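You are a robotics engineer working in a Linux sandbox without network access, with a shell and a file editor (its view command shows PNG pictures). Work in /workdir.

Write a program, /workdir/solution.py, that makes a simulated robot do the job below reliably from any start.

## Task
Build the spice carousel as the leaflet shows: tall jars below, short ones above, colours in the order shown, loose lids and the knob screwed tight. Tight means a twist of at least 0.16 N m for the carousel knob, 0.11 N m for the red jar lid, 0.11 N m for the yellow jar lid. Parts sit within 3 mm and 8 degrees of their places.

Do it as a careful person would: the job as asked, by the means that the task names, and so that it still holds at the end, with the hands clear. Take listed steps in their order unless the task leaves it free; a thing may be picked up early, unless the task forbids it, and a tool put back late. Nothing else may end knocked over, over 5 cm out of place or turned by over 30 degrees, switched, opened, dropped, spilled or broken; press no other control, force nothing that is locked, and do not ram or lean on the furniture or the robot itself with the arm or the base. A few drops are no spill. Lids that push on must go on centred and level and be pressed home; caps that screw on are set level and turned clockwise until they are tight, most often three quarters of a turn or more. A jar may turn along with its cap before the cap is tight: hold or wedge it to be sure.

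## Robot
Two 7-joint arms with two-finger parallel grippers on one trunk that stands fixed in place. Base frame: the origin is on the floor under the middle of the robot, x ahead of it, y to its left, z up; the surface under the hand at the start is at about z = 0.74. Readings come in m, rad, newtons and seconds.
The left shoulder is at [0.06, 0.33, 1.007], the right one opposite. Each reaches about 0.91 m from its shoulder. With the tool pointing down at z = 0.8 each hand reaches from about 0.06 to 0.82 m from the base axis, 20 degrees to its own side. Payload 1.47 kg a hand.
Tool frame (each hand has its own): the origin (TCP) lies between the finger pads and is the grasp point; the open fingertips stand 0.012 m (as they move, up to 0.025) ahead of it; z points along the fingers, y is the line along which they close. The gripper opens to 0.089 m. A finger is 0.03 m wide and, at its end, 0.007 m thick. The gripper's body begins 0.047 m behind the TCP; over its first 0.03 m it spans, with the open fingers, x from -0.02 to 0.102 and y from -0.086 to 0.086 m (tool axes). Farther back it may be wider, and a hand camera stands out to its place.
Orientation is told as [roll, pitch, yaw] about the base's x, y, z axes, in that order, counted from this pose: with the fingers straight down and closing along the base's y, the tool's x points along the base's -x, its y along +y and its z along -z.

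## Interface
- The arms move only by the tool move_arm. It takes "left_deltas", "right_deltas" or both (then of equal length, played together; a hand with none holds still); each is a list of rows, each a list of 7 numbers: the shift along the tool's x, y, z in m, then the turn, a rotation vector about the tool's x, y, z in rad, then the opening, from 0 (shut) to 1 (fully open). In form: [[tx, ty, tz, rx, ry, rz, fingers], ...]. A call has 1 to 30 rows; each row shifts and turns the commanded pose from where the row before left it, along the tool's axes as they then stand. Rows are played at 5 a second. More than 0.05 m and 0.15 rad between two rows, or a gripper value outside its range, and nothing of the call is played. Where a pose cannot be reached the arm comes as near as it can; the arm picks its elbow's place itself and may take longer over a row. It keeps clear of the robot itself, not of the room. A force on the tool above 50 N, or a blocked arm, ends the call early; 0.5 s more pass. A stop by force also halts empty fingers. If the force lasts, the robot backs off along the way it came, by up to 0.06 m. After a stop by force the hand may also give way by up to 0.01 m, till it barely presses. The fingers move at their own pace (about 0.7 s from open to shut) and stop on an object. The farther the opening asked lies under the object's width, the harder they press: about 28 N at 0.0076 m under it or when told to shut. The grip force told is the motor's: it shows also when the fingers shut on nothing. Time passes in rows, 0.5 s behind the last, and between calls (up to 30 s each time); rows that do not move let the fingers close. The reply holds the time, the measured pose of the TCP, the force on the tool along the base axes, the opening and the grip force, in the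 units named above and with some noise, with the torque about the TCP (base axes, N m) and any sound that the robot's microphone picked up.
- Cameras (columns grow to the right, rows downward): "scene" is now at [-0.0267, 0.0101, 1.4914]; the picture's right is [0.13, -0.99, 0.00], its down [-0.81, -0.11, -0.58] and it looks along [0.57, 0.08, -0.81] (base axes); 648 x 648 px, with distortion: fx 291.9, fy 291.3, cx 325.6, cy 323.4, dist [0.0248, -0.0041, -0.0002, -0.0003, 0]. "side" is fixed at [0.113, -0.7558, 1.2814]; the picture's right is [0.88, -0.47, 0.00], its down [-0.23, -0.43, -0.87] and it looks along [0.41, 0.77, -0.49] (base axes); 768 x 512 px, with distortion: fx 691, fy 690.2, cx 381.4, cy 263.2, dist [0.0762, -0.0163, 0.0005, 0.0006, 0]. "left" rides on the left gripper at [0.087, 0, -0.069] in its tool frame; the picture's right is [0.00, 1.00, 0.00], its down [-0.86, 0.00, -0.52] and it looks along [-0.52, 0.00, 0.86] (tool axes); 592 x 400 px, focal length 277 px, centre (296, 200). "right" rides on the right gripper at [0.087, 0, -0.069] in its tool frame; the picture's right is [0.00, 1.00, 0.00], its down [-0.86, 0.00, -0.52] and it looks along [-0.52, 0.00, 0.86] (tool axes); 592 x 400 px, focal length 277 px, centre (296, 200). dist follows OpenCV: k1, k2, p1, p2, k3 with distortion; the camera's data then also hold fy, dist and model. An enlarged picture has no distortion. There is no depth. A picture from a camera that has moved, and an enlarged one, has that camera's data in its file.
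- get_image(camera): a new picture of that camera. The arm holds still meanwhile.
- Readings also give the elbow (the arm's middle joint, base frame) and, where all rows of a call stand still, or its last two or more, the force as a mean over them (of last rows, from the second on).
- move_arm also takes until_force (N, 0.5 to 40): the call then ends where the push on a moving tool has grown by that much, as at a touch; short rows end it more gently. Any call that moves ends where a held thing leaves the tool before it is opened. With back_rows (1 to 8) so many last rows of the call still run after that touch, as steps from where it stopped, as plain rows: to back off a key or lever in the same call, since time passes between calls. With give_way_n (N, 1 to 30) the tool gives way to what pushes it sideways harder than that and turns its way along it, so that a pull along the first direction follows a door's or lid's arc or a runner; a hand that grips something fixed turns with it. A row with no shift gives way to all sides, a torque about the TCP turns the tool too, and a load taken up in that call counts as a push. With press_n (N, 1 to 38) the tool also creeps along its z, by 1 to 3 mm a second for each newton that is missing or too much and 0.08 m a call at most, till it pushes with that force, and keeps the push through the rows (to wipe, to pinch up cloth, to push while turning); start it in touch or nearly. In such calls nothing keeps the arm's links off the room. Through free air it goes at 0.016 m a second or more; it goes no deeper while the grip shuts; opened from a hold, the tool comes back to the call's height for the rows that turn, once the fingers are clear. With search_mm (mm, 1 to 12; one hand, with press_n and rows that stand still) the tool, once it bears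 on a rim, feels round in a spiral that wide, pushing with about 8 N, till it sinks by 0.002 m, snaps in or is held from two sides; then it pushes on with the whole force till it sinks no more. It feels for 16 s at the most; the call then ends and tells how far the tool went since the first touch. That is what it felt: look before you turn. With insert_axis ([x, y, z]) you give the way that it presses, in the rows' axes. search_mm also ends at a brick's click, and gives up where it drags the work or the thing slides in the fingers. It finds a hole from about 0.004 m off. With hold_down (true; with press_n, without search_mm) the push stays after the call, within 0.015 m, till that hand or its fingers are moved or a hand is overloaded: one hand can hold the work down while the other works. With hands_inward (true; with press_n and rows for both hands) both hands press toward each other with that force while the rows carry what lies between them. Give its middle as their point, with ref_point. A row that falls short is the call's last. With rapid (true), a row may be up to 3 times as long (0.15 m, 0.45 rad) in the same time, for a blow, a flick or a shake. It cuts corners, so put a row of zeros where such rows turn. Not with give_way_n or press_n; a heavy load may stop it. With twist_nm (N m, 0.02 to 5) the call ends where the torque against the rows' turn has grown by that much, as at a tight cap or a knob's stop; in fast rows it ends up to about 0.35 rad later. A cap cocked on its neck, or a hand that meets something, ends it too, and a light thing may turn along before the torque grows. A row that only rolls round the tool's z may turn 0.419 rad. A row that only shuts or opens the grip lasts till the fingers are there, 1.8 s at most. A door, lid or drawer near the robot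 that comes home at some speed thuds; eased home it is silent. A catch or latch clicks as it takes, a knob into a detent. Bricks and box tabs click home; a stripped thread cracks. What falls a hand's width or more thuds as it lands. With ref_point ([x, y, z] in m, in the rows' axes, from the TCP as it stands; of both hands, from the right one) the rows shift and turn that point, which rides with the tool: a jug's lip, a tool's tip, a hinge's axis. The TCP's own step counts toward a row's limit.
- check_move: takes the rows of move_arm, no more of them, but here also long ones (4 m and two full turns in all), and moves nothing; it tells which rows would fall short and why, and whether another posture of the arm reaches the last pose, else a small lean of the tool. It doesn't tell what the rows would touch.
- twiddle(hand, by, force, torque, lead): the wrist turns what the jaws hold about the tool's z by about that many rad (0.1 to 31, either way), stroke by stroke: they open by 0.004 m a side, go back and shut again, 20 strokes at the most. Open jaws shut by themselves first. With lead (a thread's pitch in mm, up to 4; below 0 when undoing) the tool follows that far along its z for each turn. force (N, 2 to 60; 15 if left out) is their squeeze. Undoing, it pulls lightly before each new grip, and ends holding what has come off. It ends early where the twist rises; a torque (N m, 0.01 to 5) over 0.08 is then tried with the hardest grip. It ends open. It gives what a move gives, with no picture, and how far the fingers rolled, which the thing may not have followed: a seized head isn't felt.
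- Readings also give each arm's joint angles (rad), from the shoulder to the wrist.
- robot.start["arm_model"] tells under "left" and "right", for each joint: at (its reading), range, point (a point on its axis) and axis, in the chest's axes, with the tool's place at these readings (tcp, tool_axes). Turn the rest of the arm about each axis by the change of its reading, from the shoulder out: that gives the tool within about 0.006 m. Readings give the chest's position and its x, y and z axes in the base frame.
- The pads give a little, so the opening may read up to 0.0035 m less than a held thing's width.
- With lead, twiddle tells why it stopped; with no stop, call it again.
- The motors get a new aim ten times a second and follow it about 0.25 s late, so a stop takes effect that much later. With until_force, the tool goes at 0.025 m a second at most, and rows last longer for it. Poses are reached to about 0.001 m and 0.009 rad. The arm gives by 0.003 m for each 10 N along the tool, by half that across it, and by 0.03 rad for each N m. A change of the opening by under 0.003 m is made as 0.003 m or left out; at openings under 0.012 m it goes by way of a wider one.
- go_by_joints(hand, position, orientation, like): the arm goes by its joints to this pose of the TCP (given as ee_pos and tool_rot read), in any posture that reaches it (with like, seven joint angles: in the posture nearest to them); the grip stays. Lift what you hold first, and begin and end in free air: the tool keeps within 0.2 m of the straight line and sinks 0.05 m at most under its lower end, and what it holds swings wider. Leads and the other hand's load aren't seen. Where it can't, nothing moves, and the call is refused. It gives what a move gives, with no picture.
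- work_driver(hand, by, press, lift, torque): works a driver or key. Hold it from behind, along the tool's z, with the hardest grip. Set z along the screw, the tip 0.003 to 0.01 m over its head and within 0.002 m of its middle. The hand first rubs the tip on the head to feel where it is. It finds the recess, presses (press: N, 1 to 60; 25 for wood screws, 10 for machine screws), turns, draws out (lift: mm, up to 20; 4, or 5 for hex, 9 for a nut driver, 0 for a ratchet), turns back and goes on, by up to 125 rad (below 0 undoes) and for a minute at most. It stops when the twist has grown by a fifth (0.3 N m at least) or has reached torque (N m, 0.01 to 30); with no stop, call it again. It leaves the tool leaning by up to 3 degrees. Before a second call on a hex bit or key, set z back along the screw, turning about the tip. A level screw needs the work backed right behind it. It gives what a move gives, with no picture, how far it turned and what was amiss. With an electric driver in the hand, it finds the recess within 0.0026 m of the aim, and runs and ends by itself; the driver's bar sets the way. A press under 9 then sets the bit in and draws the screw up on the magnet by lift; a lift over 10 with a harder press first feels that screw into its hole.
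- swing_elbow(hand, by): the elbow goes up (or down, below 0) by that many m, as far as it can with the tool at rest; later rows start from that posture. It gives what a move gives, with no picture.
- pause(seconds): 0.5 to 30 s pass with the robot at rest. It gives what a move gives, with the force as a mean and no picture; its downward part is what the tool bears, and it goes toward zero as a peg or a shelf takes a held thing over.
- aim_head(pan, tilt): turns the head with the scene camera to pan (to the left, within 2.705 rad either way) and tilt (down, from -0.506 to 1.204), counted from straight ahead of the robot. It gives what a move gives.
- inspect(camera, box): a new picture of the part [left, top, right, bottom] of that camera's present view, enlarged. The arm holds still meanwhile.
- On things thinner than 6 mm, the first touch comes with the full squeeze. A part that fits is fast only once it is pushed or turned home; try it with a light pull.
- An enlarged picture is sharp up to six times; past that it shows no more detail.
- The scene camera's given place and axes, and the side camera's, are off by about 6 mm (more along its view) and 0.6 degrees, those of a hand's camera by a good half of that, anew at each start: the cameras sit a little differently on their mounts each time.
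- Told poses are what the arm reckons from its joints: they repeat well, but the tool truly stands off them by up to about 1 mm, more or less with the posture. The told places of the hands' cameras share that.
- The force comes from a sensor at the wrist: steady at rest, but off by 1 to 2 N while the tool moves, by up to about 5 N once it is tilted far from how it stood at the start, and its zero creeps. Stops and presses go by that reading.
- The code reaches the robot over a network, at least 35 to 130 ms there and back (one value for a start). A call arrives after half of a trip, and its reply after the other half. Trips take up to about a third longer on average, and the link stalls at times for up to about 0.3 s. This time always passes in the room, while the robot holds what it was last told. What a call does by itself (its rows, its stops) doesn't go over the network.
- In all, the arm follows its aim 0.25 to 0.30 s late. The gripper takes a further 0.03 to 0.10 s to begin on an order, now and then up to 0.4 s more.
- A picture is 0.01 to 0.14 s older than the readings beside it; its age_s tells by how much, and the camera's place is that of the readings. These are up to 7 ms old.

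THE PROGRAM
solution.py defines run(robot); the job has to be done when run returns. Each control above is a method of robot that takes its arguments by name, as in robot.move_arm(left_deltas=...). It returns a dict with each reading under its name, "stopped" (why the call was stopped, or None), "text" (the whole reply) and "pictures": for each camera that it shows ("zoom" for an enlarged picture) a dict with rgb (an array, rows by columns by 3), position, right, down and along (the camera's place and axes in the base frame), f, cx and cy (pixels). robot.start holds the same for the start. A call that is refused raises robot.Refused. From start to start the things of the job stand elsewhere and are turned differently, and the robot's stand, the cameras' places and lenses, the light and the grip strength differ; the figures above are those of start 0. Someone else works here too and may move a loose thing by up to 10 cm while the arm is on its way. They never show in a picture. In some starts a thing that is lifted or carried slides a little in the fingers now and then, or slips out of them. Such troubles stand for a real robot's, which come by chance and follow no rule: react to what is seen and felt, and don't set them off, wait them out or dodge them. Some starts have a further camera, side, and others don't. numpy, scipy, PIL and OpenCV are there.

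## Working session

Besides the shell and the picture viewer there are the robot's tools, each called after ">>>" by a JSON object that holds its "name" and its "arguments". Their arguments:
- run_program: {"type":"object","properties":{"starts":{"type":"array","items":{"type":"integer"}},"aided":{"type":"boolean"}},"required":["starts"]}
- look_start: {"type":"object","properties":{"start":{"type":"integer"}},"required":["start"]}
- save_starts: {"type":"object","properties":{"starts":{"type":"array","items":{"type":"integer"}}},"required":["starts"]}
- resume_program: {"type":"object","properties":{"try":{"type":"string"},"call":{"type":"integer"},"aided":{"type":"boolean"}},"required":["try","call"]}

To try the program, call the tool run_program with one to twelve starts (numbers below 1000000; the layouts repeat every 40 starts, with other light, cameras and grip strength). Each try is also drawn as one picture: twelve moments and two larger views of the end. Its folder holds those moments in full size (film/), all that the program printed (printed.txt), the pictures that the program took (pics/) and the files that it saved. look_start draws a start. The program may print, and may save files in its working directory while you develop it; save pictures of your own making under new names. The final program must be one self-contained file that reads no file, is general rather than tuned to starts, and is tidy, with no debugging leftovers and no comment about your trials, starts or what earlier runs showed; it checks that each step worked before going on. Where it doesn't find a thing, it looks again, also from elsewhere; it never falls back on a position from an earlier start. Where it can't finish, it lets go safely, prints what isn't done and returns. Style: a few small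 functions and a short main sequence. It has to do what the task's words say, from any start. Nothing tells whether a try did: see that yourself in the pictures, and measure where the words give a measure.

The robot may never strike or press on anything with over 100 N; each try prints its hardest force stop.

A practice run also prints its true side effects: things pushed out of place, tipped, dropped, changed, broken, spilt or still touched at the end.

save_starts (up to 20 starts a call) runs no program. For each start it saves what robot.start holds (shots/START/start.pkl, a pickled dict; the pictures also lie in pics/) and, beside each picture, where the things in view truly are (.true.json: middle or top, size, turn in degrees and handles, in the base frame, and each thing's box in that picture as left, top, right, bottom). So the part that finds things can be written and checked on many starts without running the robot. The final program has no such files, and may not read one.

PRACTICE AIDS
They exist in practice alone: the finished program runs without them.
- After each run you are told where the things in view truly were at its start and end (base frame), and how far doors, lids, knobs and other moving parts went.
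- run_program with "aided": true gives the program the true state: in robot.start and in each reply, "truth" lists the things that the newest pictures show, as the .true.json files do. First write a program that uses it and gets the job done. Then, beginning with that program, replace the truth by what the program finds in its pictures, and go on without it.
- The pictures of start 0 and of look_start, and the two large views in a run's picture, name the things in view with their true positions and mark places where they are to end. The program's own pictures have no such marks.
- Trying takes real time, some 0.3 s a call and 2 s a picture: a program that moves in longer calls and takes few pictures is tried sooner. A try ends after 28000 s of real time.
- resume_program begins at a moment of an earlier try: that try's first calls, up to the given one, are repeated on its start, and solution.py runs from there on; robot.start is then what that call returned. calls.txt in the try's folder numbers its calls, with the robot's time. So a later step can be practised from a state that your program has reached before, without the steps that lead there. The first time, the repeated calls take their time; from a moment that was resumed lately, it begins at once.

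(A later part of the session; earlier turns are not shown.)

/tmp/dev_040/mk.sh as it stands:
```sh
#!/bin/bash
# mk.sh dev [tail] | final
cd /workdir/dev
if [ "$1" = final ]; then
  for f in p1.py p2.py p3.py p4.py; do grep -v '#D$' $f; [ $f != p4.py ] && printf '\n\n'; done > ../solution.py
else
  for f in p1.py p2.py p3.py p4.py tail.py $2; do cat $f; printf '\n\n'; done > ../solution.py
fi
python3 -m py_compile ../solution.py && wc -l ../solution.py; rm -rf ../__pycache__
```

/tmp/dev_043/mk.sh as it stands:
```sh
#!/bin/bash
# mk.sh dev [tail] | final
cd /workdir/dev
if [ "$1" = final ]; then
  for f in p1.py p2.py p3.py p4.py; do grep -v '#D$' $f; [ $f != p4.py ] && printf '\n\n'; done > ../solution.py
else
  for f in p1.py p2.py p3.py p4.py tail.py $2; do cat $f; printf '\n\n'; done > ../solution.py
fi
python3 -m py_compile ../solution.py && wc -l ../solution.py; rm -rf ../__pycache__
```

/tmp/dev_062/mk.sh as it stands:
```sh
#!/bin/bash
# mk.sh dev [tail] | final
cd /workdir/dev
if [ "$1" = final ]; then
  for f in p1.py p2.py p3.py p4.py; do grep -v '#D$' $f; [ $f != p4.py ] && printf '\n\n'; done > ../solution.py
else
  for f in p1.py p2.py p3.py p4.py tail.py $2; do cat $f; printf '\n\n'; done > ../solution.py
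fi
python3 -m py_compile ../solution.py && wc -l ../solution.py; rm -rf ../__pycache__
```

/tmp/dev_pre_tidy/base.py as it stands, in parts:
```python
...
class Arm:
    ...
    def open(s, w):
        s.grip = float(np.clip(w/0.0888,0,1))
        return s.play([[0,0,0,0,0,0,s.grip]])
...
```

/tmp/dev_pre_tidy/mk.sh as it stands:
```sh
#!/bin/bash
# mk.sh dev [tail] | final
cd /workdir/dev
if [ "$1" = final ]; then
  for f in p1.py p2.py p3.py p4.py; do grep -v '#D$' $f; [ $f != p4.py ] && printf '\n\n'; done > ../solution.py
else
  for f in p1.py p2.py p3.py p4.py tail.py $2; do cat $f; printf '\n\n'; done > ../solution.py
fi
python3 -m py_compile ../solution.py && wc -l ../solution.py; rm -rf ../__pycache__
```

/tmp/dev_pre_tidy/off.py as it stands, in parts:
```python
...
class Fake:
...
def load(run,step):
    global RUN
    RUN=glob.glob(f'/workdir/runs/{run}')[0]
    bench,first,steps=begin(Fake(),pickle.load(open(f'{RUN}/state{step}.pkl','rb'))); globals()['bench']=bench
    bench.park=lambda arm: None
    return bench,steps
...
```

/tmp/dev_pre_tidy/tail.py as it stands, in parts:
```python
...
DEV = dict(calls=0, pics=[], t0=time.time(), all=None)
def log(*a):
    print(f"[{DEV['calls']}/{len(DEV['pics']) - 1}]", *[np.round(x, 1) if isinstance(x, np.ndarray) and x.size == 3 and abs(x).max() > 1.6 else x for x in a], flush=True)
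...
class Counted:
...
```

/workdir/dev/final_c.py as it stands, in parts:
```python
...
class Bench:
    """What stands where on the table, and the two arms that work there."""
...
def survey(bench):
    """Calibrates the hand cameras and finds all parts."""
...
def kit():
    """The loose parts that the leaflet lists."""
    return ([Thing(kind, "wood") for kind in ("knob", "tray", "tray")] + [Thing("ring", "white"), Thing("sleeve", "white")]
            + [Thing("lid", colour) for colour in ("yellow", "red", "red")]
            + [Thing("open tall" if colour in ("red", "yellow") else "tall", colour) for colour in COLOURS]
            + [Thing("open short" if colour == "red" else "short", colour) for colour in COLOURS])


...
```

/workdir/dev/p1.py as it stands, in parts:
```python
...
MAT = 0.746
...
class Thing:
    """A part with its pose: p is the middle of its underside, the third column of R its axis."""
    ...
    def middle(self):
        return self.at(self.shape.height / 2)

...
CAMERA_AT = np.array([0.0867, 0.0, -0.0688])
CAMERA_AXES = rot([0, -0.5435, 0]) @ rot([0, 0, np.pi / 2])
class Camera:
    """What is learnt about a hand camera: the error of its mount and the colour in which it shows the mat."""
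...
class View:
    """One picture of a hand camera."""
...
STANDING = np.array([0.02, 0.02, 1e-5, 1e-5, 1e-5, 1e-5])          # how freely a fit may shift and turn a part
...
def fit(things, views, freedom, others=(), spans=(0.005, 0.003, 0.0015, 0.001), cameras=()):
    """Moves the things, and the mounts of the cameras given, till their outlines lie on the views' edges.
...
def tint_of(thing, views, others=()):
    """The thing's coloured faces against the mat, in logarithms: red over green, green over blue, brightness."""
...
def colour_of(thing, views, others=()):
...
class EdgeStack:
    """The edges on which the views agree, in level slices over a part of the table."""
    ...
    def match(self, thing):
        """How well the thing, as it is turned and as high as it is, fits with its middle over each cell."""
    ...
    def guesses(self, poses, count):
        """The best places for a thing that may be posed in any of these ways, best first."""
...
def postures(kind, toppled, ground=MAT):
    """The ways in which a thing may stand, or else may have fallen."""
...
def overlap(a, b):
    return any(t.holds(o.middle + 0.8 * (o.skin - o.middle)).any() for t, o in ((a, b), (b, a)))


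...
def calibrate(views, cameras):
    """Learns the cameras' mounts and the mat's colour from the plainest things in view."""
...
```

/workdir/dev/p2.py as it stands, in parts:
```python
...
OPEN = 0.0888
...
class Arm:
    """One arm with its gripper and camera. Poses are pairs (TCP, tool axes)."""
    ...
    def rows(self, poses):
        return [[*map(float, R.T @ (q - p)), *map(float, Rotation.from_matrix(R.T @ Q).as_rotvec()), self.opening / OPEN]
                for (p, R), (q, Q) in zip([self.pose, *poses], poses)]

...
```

```bash
cd /workdir/dev; python3 - <<'E'
import re,glob
from collections import Counter
C=Counter(); T=Counter(); rows=[]
for f in sorted(glob.glob('/workdir/runs/0[3-7]*/log.txt')):
    run=f.split('/')[3]
    if int(run[:3])<37: continue
    L=open(f).read().split('\n'); last=None
    for i,l in enumerate(L):
        m=re.match(r'\[\d+/\d+\] take (\w+) ((?:open )?(?:tall|short)) jar \[\s*(\S+)\s+(\S+)\s+([\d.]+)\s*\] \w+ hold (\d+)',l)
        if m:
            lying=float(m[5])<0.7705
            last=('open' in m[2],lying,int(m[6]) if lying else 0); T[last]+=1; ll=l
        elif ' take ' in l: last=None
        if l.startswith('Trouble') and ('left the tool' in l or 'slipped out' in l) and last:
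            C[last]+=1
            if last[1]: rows.append((run,ll[:110],l[8:75]))
for k in sorted(T): print(k,C[k],T[k])
for r in rows: print(*r)
E
```

```text
(False, False, 0) 33 1357
(False, True, 0) 0 6
(False, True, 4) 0 20
(False, True, 5) 0 10
(False, True, 6) 1 9
(False, True, 8) 0 1
(False, True, 9) 0 2
(False, True, 10) 2 20
(False, True, 13) 1 10
(False, True, 15) 0 2
(False, True, 16) 0 1
(True, False, 0) 13 479
(True, True, 0) 0 4
(True, True, 4) 2 14
(True, True, 5) 0 2
(True, True, 6) 0 2
(True, True, 10) 0 8
(True, True, 13) 0 1
(True, True, 14) 0 1
(True, True, 15) 0 1
(True, True, 20) 0 1
038_start37 [395/82] take white tall jar [0.5299 0.1361 0.7675] left hold 6 head -1.45 -0.36 cost 0.04 0.14  the left arm was stopped: stopped in row 2 (left hand): the held t
046_start113 [228/38] take black tall jar [0.5338 0.5398 0.7614] left hold 10 head -1.66 0.0 cost 0.18 0.17  the left arm was stopped: stopped in row 4 (left hand): the held t
069_start177 [288/56] take black tall jar [0.6196 0.1997 0.7653] left hold 10 head 0.0 0.0 cost 0.0 0.0  the left arm was stopped: stopped in row 2 (left hand): the held t
069_start177 [348/73] take black tall jar [0.6191 0.2181 0.7668] left hold 13 head -3.15 0.79 cost 0.62 0.07  the left arm was stopped: stopped in row 2 (left hand): the held t
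069_start180 [381/74] take red open tall jar [0.5389 0.2026 0.7637] left hold 4 head 0.01 0.52 cost 0.07 0.03  the red open tall jar has slipped out of the hand
071_start193 [1004/19] take red open short jar [ 0.5009 -0.0776  0.7653] right hold 4 head 0.03 -4.19 cost 0.02 0.08  the right arm was stopped: stopped in row 6 (right hand): the held
```

```bash
cd /workdir/dev; ./mk.sh final; python3 lint.py | head -4; cp ../solution.py final_d.py
```

```text
1778 ../solution.py
attrs stored never loaded set()
unused top run
[(37, 'fit'), (27, 'lower'), (26, 'leaflet_steps'), (26, 'add_jar'), (25, 'steady'), (24, 'search'), (24, 'crews'), (23, 'turn_tray'), (23, 'take'), (23, 'screw_lid'), (22, 'attempt'), (21, 'screw_knob')] 177
long lines []
```

>>> {"name": "run_program", "arguments": {"starts": [197,198,199,200,201,202,203,204,205,206,207,208], "aided": false}}

```text
start 197: the program ran to its end; ended at 1430 s after 619 calls; force stops 0; side effects: spice jar pepper broken; picture: runs/072_start197/film.png
truly, at the start (base frame, m): carousel foot middle [0.697, -0.041, 0.831], turned -92.0 degrees; glide ring middle [0.568, 0.005, 0.75], turned -92.0 degrees; spacer sleeve middle [0.535, -0.078, 0.781], turned 41.0 degrees; carousel tray middle [0.715, 0.21, 0.761], turned 89.0 degrees; paprika jar middle [0.549, 0.218, 0.787], turned 5.0 degrees; cumin jar middle [0.577, 0.145, 0.787], turned -24.0 degrees; oregano jar middle [0.492, 0.377, 0.788], turned -46.0 degrees; salt jar middle [0.577, 0.354, 0.788], turned -72.0 degrees; pepper jar middle [0.48, 0.134, 0.788], turned 6.0 degrees; garlic jar middle [0.471, 0.243, 0.788], turned 119.0 degrees; carousel tray middle [0.698, -0.256, 0.761], turned -92.0 degrees; chili jar middle [0.56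, -0.268, 0.772], turned -79.0 degrees; turmeric jar middle [0.426, -0.374, 0.773], turned -94.0 degrees; coriander jar middle [0.517, -0.197, 0.773], turned -131.0 degrees; thyme jar middle [0.493, -0.449, 0.773], turned 134.0 degrees; cloves jar middle [0.491, -0.266, 0.773], turned -85.0 degrees
truly, at the end (base frame, m): carousel foot middle [0.697, -0.041, 0.831], turned -92.0 degrees; glide ring middle [0.697, -0.04, 0.768], turned -33.0 degrees; spacer sleeve middle [0.535, -0.078, 0.781], turned 41.0 degrees; carousel tray middle [0.697, -0.041, 0.788], turned 83.0 degrees; paprika jar middle [0.549, 0.218, 0.787], turned 5.0 degrees; cumin jar middle [0.577, 0.145, 0.787], turned -24.0 degrees; oregano jar middle [0.492, 0.377, 0.788], turned -46.0 degrees; salt jar middle [0.577, 0.354, 0.788], turned -72.0 degrees; pepper jar middle [1.917, 7.995, -59.962], turned -69.0 degrees; garlic jar middle [0.638, -0.033, 0.817], turned 97.0 degrees; carousel tray middle [0.698, -0.256, 0.761], turned -92.0 degrees; chili jar middle [0.56, -0.268, 0.772], turned -79.0 degrees; turmeric jar middle [0.426, -0.374, 0.773], turned -94.0 degrees; coriander jar middle [0.517, -0.197, 0.773], turned -131.0 degrees; thyme jar middle [0.493, -0.449, 0.773], turned 134.0 degrees; cloves jar middle [0.491, -0.266, 0.773], turned -85.0 degrees
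Trouble: the left arm was stopped: stopped in row 5 (left hand): the held thing left the tool; the commanded pose is now the measured one
Trouble: can't find the black tall jar
Trouble: can't find the black tall jar
Trouble: can't find the black tall jar
Trouble: can't find the black tall jar
Trouble: can't find the black tall jar
Not done: tall jars, yellow lid of the tall jar, red lid of the tall jar, sleeve, upper tray, short jars, red lid of the short jar, colours over each other, knob, last check of the colours

start 198: the program ran to its end; ended at 161 s after 74 calls; force stops 0; side effects: none; picture: runs/072_start198/film.png
truly, at the start (base frame, m): carousel foot middle [0.665, -0.027, 0.831], turned -89.0 degrees; glide ring middle [0.508, -0.031, 0.75], turned -100.0 degrees; spacer sleeve middle [0.619, 0.145, 0.781], turned 130.0 degrees; carousel tray middle [0.7, 0.297, 0.761], turned -158.0 degrees; paprika jar middle [0.466, 0.292, 0.787], turned 150.0 degrees; cumin jar middle [0.426, 0.363, 0.787], turned 25.0 degrees; oregano jar middle [0.53, 0.32, 0.788], turned -4.0 degrees; salt jar middle [0.55, 0.383, 0.788], turned -105.0 degrees; pepper jar middle [0.49, 0.139, 0.788], turned 101.0 degrees; garlic jar middle [0.407, 0.157, 0.788], turned -23.0 degrees; carousel tray middle [0.679, -0.242, 0.761], turned -89.0 degrees; chili jar middle [0.525, -0.218, 0.772], turned 108.0 degrees; turmeric jar middle [0.664, -0.385, 0.773], turned 180.0 degrees; coriander jar middle [0.556, -0.316, 0.773], turned 93.0 degrees; thyme jar middle [0.585, -0.397, 0.773], turned -59.0 degrees; cloves jar middle [0.426, -0.337, 0.773], turned -81.0 degrees
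truly, at the end (base frame, m): carousel foot middle [0.665, -0.027, 0.831], turned -89.0 degrees; glide ring middle [0.508, -0.031, 0.75], turned -100.0 degrees; spacer sleeve middle [0.619, 0.145, 0.781], turned 130.0 degrees; carousel tray middle [0.7, 0.297, 0.761], turned -158.0 degrees; paprika jar middle [0.466, 0.292, 0.787], turned 150.0 degrees; cumin jar middle [0.426, 0.363, 0.787], turned 25.0 degrees; oregano jar middle [0.53, 0.32, 0.788], turned -4.0 degrees; salt jar middle [0.55, 0.383, 0.788], turned -105.0 degrees; pepper jar middle [0.49, 0.139, 0.788], turned 101.0 degrees; garlic jar middle [0.407, 0.157, 0.788], turned -23.0 degrees; carousel tray middle [0.679, -0.242, 0.761], turned -89.0 degrees; chili jar middle [0.525, -0.218, 0.772], turned 108.0 degrees; turmeric jar middle [0.664, -0.385, 0.773], turned 180.0 degrees; coriander jar middle [0.556, -0.316, 0.773], turned 93.0 degrees; thyme jar middle [0.585, -0.397, 0.773], turned -59.0 degrees; cloves jar middle [0.426, -0.337, 0.773], turned -81.0 degrees
Not done: nothing is built, since can't find the green short jar

start 199: the program ran to its end; ended at 1864 s after 1250 calls; force stops 0; side effects: none; picture: runs/072_start199/film.png
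truly, at the start (base frame, m): carousel foot middle [0.72, 0.085, 0.831], turned -89.0 degrees; glide ring middle [0.589, 0.122, 0.75], turned -89.0 degrees; spacer sleeve middle [0.594, 0.056, 0.781], turned 123.0 degrees; carousel tray middle [0.767, 0.344, 0.761], turned 43.0 degrees; paprika jar middle [0.587, 0.317, 0.787], turned -132.0 degrees; cumin jar middle [0.538, 0.392, 0.787], turned -21.0 degrees; oregano jar middle [0.561, 0.517, 0.788], turned -18.0 degrees; salt jar middle [0.488, 0.471, 0.788], turned 156.0 degrees; pepper jar middle [0.507, 0.24, 0.788], turned 133.0 degrees; garlic jar middle [0.505, 0.32, 0.788], turned 133.0 degrees; carousel tray middle [0.734, -0.13, 0.761], turned -89.0 degrees; chili jar middle [0.594, -0.118, 0.772], turned 96.0 degrees; turmeric jar middle [0.517, -0.24, 0.773], turned -153.0 degrees; coriander jar middle [0.698, -0.26, 0.773], turned -52.0 degrees; thyme jar middle [0.616, -0.235, 0.773], turned -87.0 degrees; cloves jar middle [0.515, -0.16, 0.773], turned 133.0 degrees
truly, at the end (base frame, m): carousel foot middle [0.719, 0.085, 0.831], turned -89.0 degrees; glide ring middle [0.719, 0.085, 0.768], turned 125.0 degrees; spacer sleeve middle [0.72, 0.085, 0.837], turned 84.0 degrees; carousel tray middle [0.72, 0.085, 0.787], turned 131.0 degrees; paprika jar middle [0.675, 0.047, 0.818], turned -86.0 degrees; cumin jar middle [0.731, 0.027, 0.818], turned 60.0 degrees; oregano jar middle [0.774, 0.066, 0.819], turned 149.0 degrees; salt jar middle [0.764, 0.122, 0.819], turned 22.0 degrees; pepper jar middle [0.709, 0.141, 0.819], turned 84.0 degrees; garlic jar middle [0.665, 0.103, 0.819], turned 126.0 degrees; carousel tray middle [0.72, 0.085, 0.887], turned 10.0 degrees; chili jar middle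 [0.675, 0.049, 0.903], turned 116.0 degrees; turmeric jar middle [0.731, 0.028, 0.904], turned -31.0 degrees; coriander jar middle [0.774, 0.067, 0.904], turned 102.0 degrees; thyme jar middle [0.764, 0.123, 0.904], turned 126.0 degrees; cloves jar middle [0.71, 0.142, 0.904], turned 28.0 degrees

start 200: the program ran to its end; ended at 1949 s after 1273 calls; force stops 0; side effects: none; picture: runs/072_start200/film.png
truly, at the start (base frame, m): carousel foot middle [0.624, 0.089, 0.831], turned -89.0 degrees; glide ring middle [0.493, 0.097, 0.75], turned -4.0 degrees; spacer sleeve middle [0.489, -0.17, 0.781], turned -43.0 degrees; carousel tray middle [0.725, 0.326, 0.761], turned 62.0 degrees; paprika jar middle [0.449, 0.333, 0.787], turned 84.0 degrees; cumin jar middle [0.566, 0.226, 0.787], turned -80.0 degrees; oregano jar middle [0.576, 0.486, 0.788], turned -152.0 degrees; salt jar middle [0.429, 0.483, 0.788], turned -24.0 degrees; pepper jar middle [0.374, 0.3, 0.788], turned -123.0 degrees; garlic jar middle [0.362, 0.399, 0.788], turned -132.0 degrees; carousel tray middle [0.637, -0.126, 0.761], turned -89.0 degrees; chili jar middle [0.579, -0.289, 0.772], turned -140.0 degrees; turmeric jar middle [0.387, -0.243, 0.773], turned -52.0 degrees; coriander jar middle [0.495, -0.033, 0.773], turned -116.0 degrees; thyme jar middle [0.488, -0.268, 0.773], turned -148.0 degrees; cloves jar middle [0.417, -0.154, 0.773], turned 133.0 degrees
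truly, at the end (base frame, m): carousel foot middle [0.623, 0.089, 0.831], turned -89.0 degrees; glide ring middle [0.623, 0.089, 0.768], turned 134.0 degrees; spacer sleeve middle [0.623, 0.088, 0.837], turned -34.0 degrees; carousel tray middle [0.624, 0.089, 0.787], turned 32.0 degrees; paprika jar middle [0.565, 0.086, 0.818], turned 39.0 degrees; cumin jar middle [0.596, 0.037, 0.818], turned 18.0 degrees; oregano jar middle [0.654, 0.04, 0.819], turned -23.0 degrees; salt jar middle [0.681, 0.091, 0.819], turned 150.0 degrees; pepper jar middle [0.651, 0.14, 0.819], turned 127.0 degrees; garlic jar middle [0.593, 0.138, 0.819], turned 171.0 degrees; carousel tray middle [0.623, 0.089, 0.887], turned 92.0 degrees; chili jar middle [0.566, 0.086, 0.903], turned -120.0 degrees; turmeric jar middle [0.596, 0.037, 0.904], turned 2.0 degrees; coriander jar middle [0.653, 0.04, 0.904], turned -31.0 degrees; thyme jar middle [0.68, 0.092, 0.904], turned 29.0 degrees; cloves jar middle [0.65, 0.14, 0.904], turned -35.0 degrees

start 201: the program ran to its end; ended at 1875 s after 1218 calls; force stops 0; side effects: none; picture: runs/072_start201/film.png
truly, at the start (base frame, m): carousel foot middle [0.707, -0.098, 0.831], turned -87.0 degrees; glide ring middle [0.46, -0.126, 0.75], turned -3.0 degrees; spacer sleeve middle [0.55, -0.122, 0.781], turned -117.0 degrees; carousel tray middle [0.704, 0.117, 0.761], turned -87.0 degrees; paprika jar middle [0.613, 0.26, 0.787], turned 150.0 degrees; cumin jar middle [0.454, 0.087, 0.787], turned 36.0 degrees; oregano jar middle [0.541, 0.271, 0.788], turned -98.0 degrees; salt jar middle [0.684, 0.253, 0.788], turned -117.0 degrees; pepper jar middle [0.493, 0.172, 0.788], turned -139.0 degrees;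 garlic jar middle [0.579, 0.091, 0.788], turned -123.0 degrees; carousel tray middle [0.757, -0.33, 0.761], turned 92.0 degrees; chili jar middle [0.598, -0.324, 0.772], turned 99.0 degrees; turmeric jar middle [0.511, -0.456, 0.773], turned 97.0 degrees; coriander jar middle [0.584, -0.225, 0.773], turned -114.0 degrees; thyme jar middle [0.575, -0.499, 0.773], turned -84.0 degrees; cloves jar middle [0.482, -0.346, 0.773], turned -29.0 degrees
truly, at the end (base frame, m): carousel foot middle [0.707, -0.098, 0.831], turned -87.0 degrees; glide ring middle [0.706, -0.098, 0.768], turned -154.0 degrees; spacer sleeve middle [0.707, -0.099, 0.837], turned 179.0 degrees; carousel tray middle [0.707, -0.099, 0.787], turned 136.0 degrees; paprika jar middle [0.651, -0.085, 0.818], turned 170.0 degrees; cumin jar middle [0.665, -0.14, 0.818], turned 121.0 degrees; oregano jar middle [0.724, -0.155, 0.819], turned 33.0 degrees; salt jar middle [0.763, -0.113, 0.819], turned 56.0 degrees; pepper jar middle [0.749, -0.057, 0.819], turned 95.0 degrees; garlic jar middle [0.693, -0.043, 0.819], turned -145.0 degrees; carousel tray middle [0.707, -0.098, 0.887], turned -165.0 degrees; chili jar middle [0.652, -0.084, 0.903], turned 76.0 degrees; turmeric jar middle [0.667, -0.14, 0.904], turned 148.0 degrees; coriander jar middle [0.722, -0.155, 0.904], turned -4.0 degrees; thyme jar middle [0.763, -0.114, 0.904], turned 95.0 degrees; cloves jar middle [0.748, -0.058, 0.904], turned -143.0 degrees

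start 202: the program ran to its end; ended at 1881 s after 1255 calls; force stops 0; side effects: none; picture: runs/072_start202/film.png
truly, at the start (base frame, m): carousel foot middle [0.674, -0.055, 0.831], turned -89.0 degrees; glide ring middle [0.526, 0.056, 0.75], turned 160.0 degrees; spacer sleeve middle [0.594, 0.083, 0.781], turned -73.0 degrees; carousel tray middle [0.746, 0.172, 0.761], turned 39.0 degrees; paprika jar middle [0.579, 0.22, 0.787], turned 66.0 degrees; cumin jar middle [0.574, 0.146, 0.787], turned 17.0 degrees; oregano jar middle [0.438, 0.344, 0.788], turned 52.0 degrees; salt jar middle [0.531, 0.345, 0.788], turned -165.0 degrees; pepper jar middle [0.451, 0.09, 0.788], turned -22.0 degrees; garlic jar middle [0.456, 0.231, 0.788], turned 156.0 degrees; carousel tray middle [0.686, -0.27, 0.761], turned -89.0 degrees; chili jar middle [0.543, -0.302, 0.772], turned 169.0 degrees; turmeric jar middle [0.479, -0.457, 0.773], turned -150.0 degrees; coriander jar middle [0.424, -0.282, 0.773], turned -12.0 degrees; thyme jar middle [0.62, -0.438, 0.773], turned 71.0 degrees; cloves jar middle [0.457, -0.062, 0.773], turned 49.0 degrees
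truly, at the end (base frame, m): carousel foot middle [0.673, -0.055, 0.831], turned -90.0 degrees; glide ring middle [0.673, -0.056, 0.768], turned -96.0 degrees; spacer sleeve middle [0.673, -0.055, 0.837], turned -165.0 degrees; carousel tray middle [0.674, -0.055, 0.787], turned -3.0 degrees; paprika jar middle [0.625, -0.024, 0.818], turned 52.0 degrees; cumin jar middle [0.622, -0.082, 0.818], turned 93.0 degrees; oregano jar middle [0.67, -0.113, 0.819], turned 161.0 degrees; salt jar middle [0.722, -0.087, 0.819], turned -4.0 degrees; pepper jar middle [0.726, -0.029, 0.819], turned -145.0 degrees; garlic jar middle [0.677, 0.003, 0.819], turned 94.0 degrees; carousel tray middle [0.673, -0.055, 0.887], turned -123.0 degrees; chili jar middle [0.624, -0.023, 0.903], turned 144.0 degrees; turmeric jar middle [0.622, -0.082, 0.904], turned -150.0 degrees; coriander jar middle [0.671, -0.113, 0.904], turned 69.0 degrees; thyme jar middle [0.72, -0.088, 0.904], turned -135.0 degrees; cloves jar middle [0.724, -0.029, 0.904], turned -111.0 degrees

start 203: the program ran to its end; ended at 2101 s after 1236 calls; force stops 0; side effects: none; picture: runs/072_start203/film.png
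truly, at the start (base frame, m): carousel foot middle [0.61, 0.053, 0.831], turned -90.0 degrees; glide ring middle [0.479, 0.234, 0.75], turned -96.0 degrees; spacer sleeve middle [0.596, 0.184, 0.781], turned 90.0 degrees; carousel tray middle [0.636, 0.355, 0.761], turned -16.0 degrees; paprika jar middle [0.489, 0.363, 0.787], turned -77.0 degrees; cumin jar middle [0.48, 0.173, 0.787], turned 95.0 degrees; oregano jar middle [0.368, 0.322, 0.788], turned -42.0 degrees; salt jar middle [0.673, 0.196, 0.788], turned -30.0 degrees; pepper jar middle [0.361, 0.203, 0.788], turned -79.0 degrees; garlic jar middle [0.432, 0.541, 0.778], turned 63.0 degrees; carousel tray middle [0.618, -0.176, 0.761], turned -84.0 degrees; chili jar middle [0.48, -0.147, 0.772], turned 95.0 degrees; turmeric jar middle [0.377, -0.362, 0.773], turned 105.0 degrees; coriander jar middle [0.48, -0.067, 0.773], turned -117.0 degrees; thyme jar middle [0.488, -0.4, 0.771], turned -121.0 degrees; cloves jar middle [0.38, -0.188, 0.773], turned 59.0 degrees
truly, at the end (base frame, m): carousel foot middle [0.61, 0.053, 0.831], turned -90.0 degrees; glide ring middle [0.61, 0.054, 0.768], turned 94.0 degrees; spacer sleeve middle [0.61, 0.053, 0.837], turned 108.0 degrees; carousel tray middle [0.61, 0.053, 0.787], turned -118.0 degrees; paprika jar middle [0.561, 0.023, 0.818], turned -68.0 degrees; cumin jar middle [0.612, -0.004, 0.818], turned 176.0 degrees; oregano jar middle [0.662, 0.026, 0.819], turned 128.0 degrees; salt jar middle [0.659, 0.084, 0.819], turned -160.0 degrees; pepper jar middle [0.609, 0.11, 0.819], turned -176.0 degrees; garlic jar middle [0.559, 0.079, 0.819], turned -14.0 degrees; carousel tray middle [0.61, 0.053, 0.887], turned 78.0 degrees; chili jar middle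 [0.48, -0.147, 0.772], turned 95.0 degrees; turmeric jar middle [0.377, -0.362, 0.773], turned 105.0 degrees; coriander jar middle [0.63, -0.002, 0.904], turned -75.0 degrees; thyme jar middle [0.668, 0.042, 0.902], turned -121.0 degrees; cloves jar middle [0.648, 0.096, 0.903], turned -140.0 degrees
Trouble: the left arm was stopped: stopped in row 5 (left hand): the held thing left the tool; the commanded pose is now the measured one
Trouble: the left arm was stopped: stopped in row 3 (left hand): the held thing left the tool; the commanded pose is now the measured one
Not done: short jars, red lid of the short jar, colours over each other, knob, last check of the colours

start 204: the program ran to its end; ended at 2267 s after 1486 calls; force stops 0; side effects: none; picture: runs/072_start204/film.png
truly, at the start (base frame, m): carousel foot middle [0.746, -0.034, 0.831], turned -28.0 degrees; glide ring middle [0.504, 0.125, 0.75], turned -57.0 degrees; spacer sleeve middle [0.556, -0.084, 0.781], turned 126.0 degrees; carousel tray middle [0.78, 0.264, 0.761], turned -8.0 degrees; paprika jar middle [0.497, 0.23, 0.787], turned -74.0 degrees; cumin jar middle [0.559, 0.247, 0.787], turned 3.0 degrees; oregano jar middle [0.487, 0.308, 0.788], turned 114.0 degrees; salt jar middle [0.63, 0.355, 0.788], turned -110.0 degrees; pepper jar middle [0.621, 0.183, 0.788], turned -173.0 degrees; garlic jar middle [0.773, 0.12, 0.788], turned 51.0 degrees; carousel tray middle [0.731, -0.246, 0.761], turned -91.0 degrees; chili jar middle [0.611, -0.477, 0.77], turned -166.0 degrees; turmeric jar middle [0.495, -0.41, 0.773], turned -115.0 degrees; coriander jar middle [0.626, 0.113, 0.773], turned 110.0 degrees; thyme jar middle [0.639, -0.383, 0.773],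 turned -111.0 degrees; cloves jar middle [0.51, -0.266, 0.773], turned 131.0 degrees
truly, at the end (base frame, m): carousel foot middle [0.746, -0.034, 0.831], turned -28.0 degrees; glide ring middle [0.746, -0.034, 0.768], turned 95.0 degrees; spacer sleeve middle [0.746, -0.033, 0.837], turned 39.0 degrees; carousel tray middle [0.746, -0.034, 0.787], turned -154.0 degrees; paprika jar middle [0.689, -0.029, 0.818], turned -47.0 degrees; cumin jar middle [0.713, -0.082, 0.818], turned 95.0 degrees; oregano jar middle [0.771, -0.085, 0.819], turned -123.0 degrees; salt jar middle [0.804, -0.04, 0.819], turned 95.0 degrees; pepper jar middle [0.779, 0.013, 0.819], turned 92.0 degrees; garlic jar middle [0.722, 0.019, 0.819], turned 97.0 degrees; carousel tray middle [0.747, -0.033, 0.887], turned -157.0 degrees; chili jar middle [0.689, -0.027, 0.903], turned -102.0 degrees; turmeric jar middle [0.712, -0.079, 0.904], turned -42.0 degrees; coriander jar middle [0.77, -0.086, 0.904], turned -116.0 degrees; thyme jar middle [0.804, -0.039, 0.904], turned 73.0 degrees; cloves jar middle [0.781, 0.014, 0.904], turned -3.0 degrees

start 205: the program ran to its end; ended at 2236 s after 1448 calls; force stops 0; side effects: none; picture: runs/072_start205/film.png
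truly, at the start (base frame, m): carousel foot middle [0.734, 0.042, 0.831], turned -91.0 degrees; glide ring middle [0.487, 0.212, 0.75], turned -82.0 degrees; spacer sleeve middle [0.568, 0.238, 0.781], turned -40.0 degrees; carousel tray middle [0.749, 0.256, 0.761], turned -91.0 degrees; paprika jar middle [0.626, 0.238, 0.787], turned 9.0 degrees; cumin jar middle [0.512, 0.325, 0.787], turned -102.0 degrees; oregano jar middle [0.707, 0.408, 0.788], turned 151.0 degrees; salt jar middle [0.589, 0.398, 0.788], turned -29.0 degrees; pepper jar middle [0.597, 0.472, 0.788], turned -176.0 degrees; garlic jar middle [0.53, 0.129, 0.788], turned -25.0 degrees; carousel tray middle [0.739, -0.174, 0.761], turned -91.0 degrees; chili jar middle [0.721, -0.294, 0.772], turned 95.0 degrees; turmeric jar middle [0.516, -0.201, 0.773], turned -29.0 degrees; coriander jar middle [0.568, -0.113, 0.773], turned -139.0 degrees; thyme jar middle [0.685, -0.367, 0.773], turned 44.0 degrees; cloves jar middle [0.616, -0.384, 0.773], turned 83.0 degrees
truly, at the end (base frame, m): carousel foot middle [0.734, 0.042, 0.831], turned -92.0 degrees; glide ring middle [0.734, 0.042, 0.768], turned 76.0 degrees; spacer sleeve middle [0.734, 0.042, 0.837], turned -78.0 degrees; carousel tray middle [0.734, 0.042, 0.787], turned 85.0 degrees; paprika jar middle [0.676, 0.045, 0.818], turned 43.0 degrees; cumin jar middle [0.702, -0.006, 0.818], turned -39.0 degrees; oregano jar middle [0.76, -0.011, 0.819], turned -70.0 degrees; salt jar middle [0.792, 0.036, 0.819], turned 128.0 degrees; pepper jar middle [0.768, 0.089, 0.819], turned 83.0 degrees; garlic jar middle [0.71, 0.095, 0.819], turned -40.0 degrees; carousel tray middle [0.734, 0.042, 0.887], turned -95.0 degrees; chili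 jar middle [0.676, 0.048, 0.903], turned 98.0 degrees; turmeric jar middle [0.702, -0.006, 0.904], turned -30.0 degrees; coriander jar middle [0.759, -0.01, 0.904], turned -43.0 degrees; thyme jar middle [0.792, 0.037, 0.904], turned -130.0 degrees; cloves jar middle [0.769, 0.09, 0.904], turned -33.0 degrees
Trouble: the right arm was stopped: stopped in row 2 (right hand): the held thing left the tool; the commanded pose is now the measured one
Trouble: the red open short jar isn't where it should be

start 206: the program ran to its end; ended at 1768 s after 1142 calls; force stops 0; side effects: none; picture: runs/072_start206/film.png
truly, at the start (base frame, m): carousel foot middle [0.682, -0.098, 0.831], turned -93.0 degrees; glide ring middle [0.554, -0.051, 0.75], turned -93.0 degrees; spacer sleeve middle [0.492, -0.111, 0.781], turned -173.0 degrees; carousel tray middle [0.802, 0.104, 0.761], turned -56.0 degrees; paprika jar middle [0.499, 0.336, 0.787], turned -122.0 degrees; cumin jar middle [0.635, 0.094, 0.787], turned -40.0 degrees; oregano jar middle [0.478, 0.171, 0.788], turned -106.0 degrees; salt jar middle [0.494, 0.245, 0.788], turned -49.0 degrees; pepper jar middle [0.446, 0.059, 0.788], turned -165.0 degrees; garlic jar middle [0.647, 0.261, 0.788], turned -39.0 degrees; carousel tray middle [0.68, -0.313, 0.761], turned -93.0 degrees; chili jar middle [0.541, -0.291, 0.772], turned 92.0 degrees; turmeric jar middle [0.458, -0.365, 0.773], turned -23.0 degrees; coriander jar middle [0.487, -0.192, 0.773], turned 136.0 degrees; thyme jar middle [0.631, -0.485, 0.773], turned -75.0 degrees; cloves jar middle [0.55, -0.368, 0.773], turned 59.0 degrees
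truly, at the end (base frame, m): carousel foot middle [0.682, -0.098, 0.831], turned -93.0 degrees; glide ring middle [0.683, -0.099, 0.768], turned 112.0 degrees; spacer sleeve middle [0.683, -0.098, 0.837], turned -151.0 degrees; carousel tray middle [0.683, -0.099, 0.787], turned -103.0 degrees; paprika jar middle [0.625, -0.085, 0.818], turned -128.0 degrees; cumin jar middle [0.644, -0.141, 0.818], turned 31.0 degrees; oregano jar middle [0.698, -0.154, 0.819], turned 5.0 degrees; salt jar middle [0.739, -0.111, 0.819], turned 111.0 degrees; pepper jar middle [0.722, -0.056, 0.819], turned 99.0 degrees; garlic jar middle [0.665, -0.043, 0.819], turned -90.0 degrees; carousel tray middle [0.682, -0.099, 0.887], turned -163.0 degrees; chili jar middle [0.625, -0.086, 0.903], turned 68.0 degrees; turmeric jar middle [0.643, -0.141, 0.904], turned 30.0 degrees; coriander jar middle [0.698, -0.155, 0.904], turned -147.0 degrees; thyme jar middle [0.739, -0.113, 0.904], turned 84.0 degrees; cloves jar middle [0.722, -0.057, 0.904], turned -112.0 degrees

start 207: the program ran to its end; ended at 2096 s after 1331 calls; force stops 0; side effects: none; picture: runs/072_start207/film.png
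truly, at the start (base frame, m): carousel foot middle [0.686, 0.056, 0.831], turned -92.0 degrees; glide ring middle [0.631, 0.209, 0.75], turned -32.0 degrees; spacer sleeve middle [0.525, 0.013, 0.781], turned 25.0 degrees; carousel tray middle [0.72, 0.38, 0.761], turned 83.0 degrees; paprika jar middle [0.572, 0.317, 0.787], turned -118.0 degrees; cumin jar middle [0.733, 0.207, 0.787], turned 84.0 degrees; oregano jar middle [0.473, 0.315, 0.788], turned 131.0 degrees; salt jar middle [0.557, 0.453, 0.788], turned 149.0 degrees; pepper jar middle [0.439, 0.204, 0.788], turned 96.0 degrees; garlic jar middle [0.463, 0.473, 0.788], turned -119.0 degrees; carousel tray middle [0.689, -0.159, 0.761], turned -92.0 degrees; chili jar middle [0.557, -0.131, 0.772], turned 45.0 degrees; turmeric jar middle [0.445, -0.19, 0.773], turned -130.0 degrees; coriander jar middle [0.552, -0.059, 0.773], turned -119.0 degrees; thyme jar middle [0.517, -0.336, 0.773], turned 22.0 degrees; cloves jar middle [0.545, -0.221, 0.773], turned -153.0 degrees
truly, at the end (base frame, m): carousel foot middle [0.687, 0.056, 0.831], turned -92.0 degrees; glide ring middle [0.687, 0.056, 0.768], turned 69.0 degrees; spacer sleeve middle [0.687, 0.055, 0.837], turned -41.0 degrees; carousel tray middle [0.687, 0.056, 0.787], turned 29.0 degrees; paprika jar middle [0.63, 0.058, 0.818], turned -114.0 degrees; cumin jar middle [0.657, 0.006, 0.818], turned -167.0 degrees; oregano jar middle [0.715, 0.006, 0.819], turned -97.0 degrees; salt jar middle [0.745, 0.055, 0.819], turned -34.0 degrees; pepper jar middle [0.718, 0.106, 0.819], turned 4.0 degrees; garlic jar middle [0.66, 0.107, 0.819], turned 157.0 degrees; carousel tray middle [0.688, 0.056, 0.887], turned 88.0 degrees; chili jar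 middle [0.631, 0.057, 0.903], turned 33.0 degrees; turmeric jar middle [0.658, 0.005, 0.904], turned -79.0 degrees; coriander jar middle [0.714, 0.004, 0.904], turned -35.0 degrees; thyme jar middle [0.746, 0.053, 0.904], turned -131.0 degrees; cloves jar middle [0.719, 0.104, 0.904], turned 34.0 degrees
Trouble: the left arm was stopped: stopped in row 2 (left hand): the held thing left the tool; the commanded pose is now the measured one

start 208: the program ran to its end; ended at 1927 s after 1242 calls; force stops 0; side effects: none; picture: runs/072_start208/film.png
truly, at the start (base frame, m): carousel foot middle [0.654, -0.012, 0.831], turned -90.0 degrees; glide ring middle [0.437, 0.216, 0.75], turned -53.0 degrees; spacer sleeve middle [0.532, 0.031, 0.781], turned 23.0 degrees; carousel tray middle [0.665, 0.203, 0.761], turned -90.0 degrees; paprika jar middle [0.53, 0.207, 0.787], turned 59.0 degrees; cumin jar middle [0.491, 0.388, 0.787], turned 63.0 degrees; oregano jar middle [0.596, 0.408, 0.788], turned -86.0 degrees; salt jar middle [0.624, 0.344, 0.788], turned -100.0 degrees; pepper jar middle [0.529, 0.278, 0.788], turned 29.0 degrees; garlic jar middle [0.493, 0.137, 0.788], turned 106.0 degrees; carousel tray middle [0.662, -0.227, 0.761], turned -90.0 degrees; chili jar middle [0.522, -0.211, 0.772], turned 95.0 degrees; turmeric jar middle [0.625, -0.38, 0.773], turned -106.0 degrees; coriander jar middle [0.51, -0.048, 0.773], turned -180.0 degrees; thyme jar middle [0.465, -0.393, 0.773], turned 130.0 degrees; cloves jar middle [0.552, -0.374, 0.773], turned -114.0 degrees
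truly, at the end (base frame, m): carousel foot middle [0.654, -0.011, 0.831], turned -91.0 degrees; glide ring middle [0.654, -0.012, 0.768], turned 89.0 degrees; spacer sleeve middle [0.654, -0.011, 0.837], turned 76.0 degrees; carousel tray middle [0.654, -0.012, 0.787], turned 126.0 degrees; paprika jar middle [0.606, -0.045, 0.818], turned 123.0 degrees; cumin jar middle [0.659, -0.07, 0.818], turned 148.0 degrees; oregano jar middle [0.706, -0.035, 0.819], turned 107.0 degrees; salt jar middle [0.701, 0.023, 0.819], turned 111.0 degrees; pepper jar middle [0.648, 0.046, 0.819], turned -48.0 degrees; garlic jar middle [0.601, 0.011, 0.819], turned 104.0 degrees; carousel tray middle [0.654, -0.011, 0.887], turned -55.0 degrees; chili jar middle [0.606, -0.043, 0.903], turned 114.0 degrees; turmeric jar middle [0.659, -0.068, 0.904], turned -112.0 degrees; coriander jar middle [0.707, -0.036, 0.904], turned 11.0 degrees; thyme jar middle [0.703, 0.021, 0.904], turned -22.0 degrees; cloves jar middle [0.65, 0.047, 0.904], turned 135.0 degrees
```

```bash
cd /workdir/dev
cat > fin.py <<'E'
import time,json
exec(open('off.py').read())
def pics(run):
    return [f for f in sorted(glob.glob(f'/workdir/runs/{run}/pics/*.json'),key=lambda f:int(os.path.basename(f).split('_')[0])) if not os.path.basename(f).startswith('000')]
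def view(f,cam,gap=OPEN):
    j=json.load(open(f)); R=np.array([j['right'],j['down'],j['along']]).T@CAMERA_AXES.T
    j['rgb']=cv2.imread(f[:-4]+'png')[...,::-1].copy()
    v=View(j,cam,np.array(j['position'])-R@CAMERA_AT,R,gap); v.rgb=j['rgb']; return v
def resurveyed(run):
    """bench after replaying the first survey of a final-build run"""
    it=iter(pics(run)); keep=(Arm.look,Arm.play,Arm.flight,Arm.pose); V=[]
    Arm.look=lambda arm: V.append(view(next(it),arm.camera)) or V[-1]
    Arm.play=lambda *a,**k: False; Arm.flight=lambda *a: []; Arm.pose=property(lambda a: a.rest)
    bench=Bench(Counted(Fake()),Thing("foot","wood"),kit()); DEV['all']=bench.things
    try: survey(bench)
    except Trouble as e: print(e)
    Arm.look,Arm.play,Arm.flight,Arm.pose=keep
    return bench,V
E
cat > d7.py <<'E'
exec(open('fin.py').read())
fs=pics('072_start198'); cams={'left':Camera(),'right':Camera()}
views=[view(f,cams['left' if 'left' in f else 'right']) for f in fs[:14]]
typical=calibrate(views,list(cams.values())); print(typical,[c.mat for c in cams.values()])
for name,kind,x,y in [('green','short',0.556,-0.316),('green','tall',0.53,0.32),('blue','short',0.585,-0.397),('black','short',0.426,-0.337),('yellow','short',0.664,-0.385),('black','tall',0.49,0.139)]:
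    t=Thing(kind,name,np.array([x,y,MAT])); s=fit([t],views,STANDING)[0]
    print(t,round(s/typical,2),t.p,colour_of(t,views),tint_of(t,views))
stack=EdgeStack(views)
for n,g in enumerate(stack.guesses(postures('short',False),40)): print(n,g.p[:2],colour_of(g,views),end=' | ')
cv2.imwrite('/workdir/a.png',np.hstack([views[i].rgb[...,::-1] for i in (5,11)]))
E
python3 d7.py; sed -n '/^def tint_of/,/^class EdgeStack/p' p1.py
```

```text
0.744165302293332 [array([120.412 , 105.3196,  80.8588], dtype=float32), array([135.3583, 123.5128,  97.9118], dtype=float32)]
green short jar 0.77 [ 0.5558 -0.3148  0.746 ] green [-0.719   0.6744 -0.4558]
green tall jar 1.05 [0.5315 0.3207 0.746 ] green [-0.6569  0.6333 -0.3451]
blue short jar 0.9 [ 0.5844 -0.3955  0.746 ] blue [-0.3509 -0.6227 -0.4111]
black short jar 0.82 [ 0.4257 -0.3355  0.746 ] black [ 0.0381  0.0021 -0.7442]
yellow short jar 0.91 [ 0.6632 -0.3841  0.746 ] yellow [ 0.2187  1.8851 -0.5489]
black tall jar 0.93 [0.4905 0.1402 0.746 ] black [ 0.0381  0.0147 -0.7932]
0 [ 0.4675 -0.4175] white | 1 [ 0.6625 -0.385 ] yellow | 2 [ 0.585 -0.395] blue | 3 [ 0.555 -0.315] green | 4 [ 0.425 -0.335] black | 5 [0.425  0.3625] wood | 6 [ 0.52   -0.2175] red | 7 [0.465  0.2925] red | 8 [0.5525 0.3825] blue | 9 [0.49 0.14] black | 10 [0.64   0.6375] red | 11 [0.63   0.6425] red | 12 [0.53  0.315] green | 13 [0.7225 0.57  ] wood | 14 [0.4075 0.1575] white | 15 [ 0.8275 -0.1775] white | 16 [ 0.84 -0.39] wood | 17 [ 0.85   -0.3925] wood | 18 [ 0.8125 -0.0775] white | 19 [ 0.895  -0.1125] white | 20 [ 0.825  -0.3625] white | 21 [ 0.4475 -0.1325] yellow | 22 [0.4425 0.06  ] red | 23 [ 0.9475 -0.165 ] white | 24 [ 0.8075 -0.185 ] white | 25 [ 0.805 -0.115] white | 26 [ 0.84 -0.37] black | 27 [ 0.44   -0.0875] white | 28 [ 0.89   -0.0725] white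 | 29 [ 0.8125 -0.38  ] black | 30 [ 0.92  -0.015] white | 31 [ 0.8475 -0.2875] wood | 32 [ 0.6925 -0.1925] wood | 33 [0.515  0.5025] red | 34 [ 0.8375 -0.285 ] wood | 35 [ 0.8475 -0.1075] white | 36 [0.47  0.505] red | 37 [0.7025 0.2425] wood | 38 [ 0.865 -0.425] white | 39 [0.465 0.46 ] white | def tint_of(thing, views, others=()):
    """The thing's coloured faces against the mat, in logarithms: red over green, green over blue, brightness."""
    paint, samples = thing.shape.paint, [np.zeros((1, 3))]
    normals = np.where(paint[:, 2:] > thing.shape.height, UP, unit(paint * [1, 1, 0])) @ thing.R.T
    points = thing.p + paint @ thing.R.T
    for view in views:
        seen = points[view.shows(points) & ((unit(view.p - points) * normals).sum(1) > 0.4)]
        seen = seen[thing.in_sight(seen, view.p, others)]
        if len(seen):
            samples.append(np.log(view.sample(view.image, view.project(seen)[None])[0] / view.camera.mat))
    return np.median(np.vstack(samples) @ [[1, 0, 1 / 3], [-1, 1, 1 / 3], [0, -1, 1 / 3]], 0)


def colour_of(thing, views, others=()):
    x, y, brightness = tint_of(thing, views, others)
    if x == y == brightness == 0:
        return None
    if thing.kind == "knob" and np.hypot(x, y) < 0.6 and brightness < -0.3:
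        return "wood"
    if np.hypot(x, y) < 0.23:
        return "white" if brightness > -0.15 else "black"
    return min(HUES, key=lambda name: abs(wrap(HUES[name] - np.arctan2(y, x))))


class EdgeStack:
```

View /workdir/a.png

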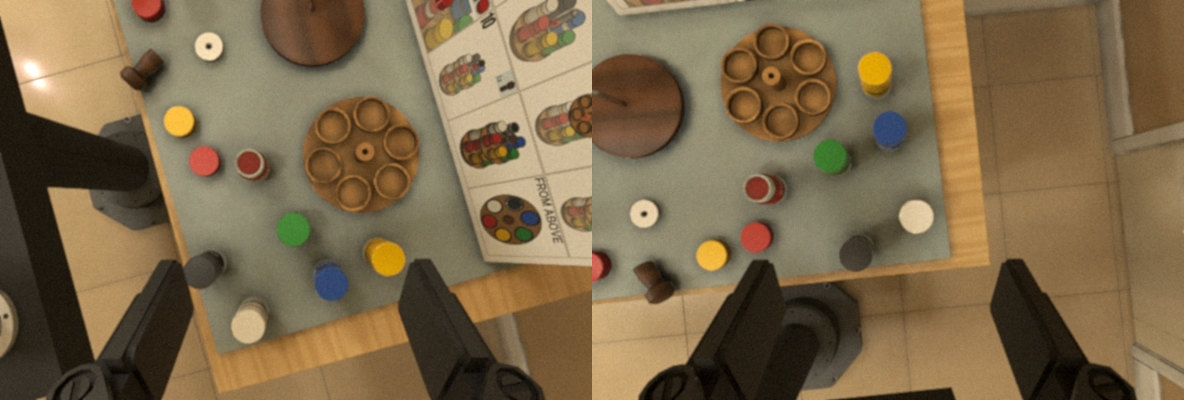

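```bash
cd /workdir/dev; cat > d7.py <<'E'
exec(open('fin.py').read())
_locate=locate
def locate(guess,views,others,good):
    s,f=_locate(guess,views,others,good)
    if np.linalg.norm(guess.middle[:2]-[0.556,-0.316])<0.04 or (guess.kind=='short' and colour_of(f,views,others)=='green'): print(len(views),guess.kind,guess.middle,round(guess.tilt,2),'->',round(s/good*0.9,2),f.middle,round(f.tilt,2),colour_of(f,views,others),[str(t) for t in others if overlap(f,t)],flush=True)
    return s,f
bench,V=resurveyed('072_start198')
for t in bench.things: print(t,t.p is not None and (t.middle,round(t.tilt,2),round(t.share/bench.typical,2)))
E
timeout 570 python3 d7.py | sed 's/np.float64//g'
```

```text
14 short [ 0.555 -0.315  0.773] 0.0 -> 0.88 [ 0.5561 -0.3151  0.7724] 3.13 yellow []
14 short [ 0.555 -0.315  0.773] 0.0 -> 0.88 [ 0.5561 -0.3151  0.7724] 3.13 yellow []
14 short [ 0.595 -0.33   0.773] 3.14 -> 0.24 [ 0.5978 -0.3219  0.7709] 3.11 green []
26 short [ 0.555 -0.315  0.773] 0.0 -> 0.94 [ 0.5562 -0.3151  0.7724] 3.13 yellow []
38 short [ 0.555 -0.315  0.773] 0.0 -> 0.94 [ 0.5562 -0.3153  0.7726] 3.13 yellow []
can't find the green short jar
wood foot (array([ 0.6652, -0.0261,  0.8315]), (0.0), (1.0))
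wood knob (array([ 0.4095, -0.0417,  0.7609]), (1.47), (0.87))
wood tray (array([0.7005, 0.2979, 0.761 ]), (0.0), (1.13))
wood tray (array([ 0.6789, -0.2409,  0.761 ]), (0.0), (1.07))
white ring (array([ 0.5082, -0.03  ,  0.75  ]), (0.0), (1.18))
white sleeve (array([0.619 , 0.1459, 0.781 ]), (0.0), (0.9))
yellow lid (array([ 0.4389, -0.1251,  0.753 ]), (0.0), (1.14))
red lid (array([ 0.458 , -0.1898,  0.753 ]), (0.0), (1.17))
red lid (array([0.4399, 0.0517, 0.753 ]), (0.0), (1.16))
red open tall jar (array([0.4669, 0.2927, 0.787 ]), (0.0), (1.12))
yellow open tall jar (array([0.4267, 0.3639, 0.787 ]), (0.0), (1.14))
green tall jar (array([0.5314, 0.3206, 0.788 ]), (0.0), (1.09))
blue tall jar (array([0.5512, 0.383 , 0.788 ]), (0.0), (1.07))
black tall jar (array([0.4905, 0.1402, 0.788 ]), (0.0), (0.99))
white tall jar (array([0.407 , 0.1578, 0.788 ]), (0.0), (0.99))
red open short jar (array([ 0.5245, -0.2164,  0.772 ]), (0.0), (0.79))
yellow short jar (array([ 0.5562, -0.3153,  0.7726]), (3.13), (0.94))
green short jar False
blue short jar (array([ 0.5845, -0.3956,  0.773 ]), (0.0), (0.93))
black short jar (array([ 0.4257, -0.3355,  0.773 ]), (0.0), (0.89))
white short jar (array([ 0.4669, -0.4188,  0.773 ]), (0.0), (0.97))
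```

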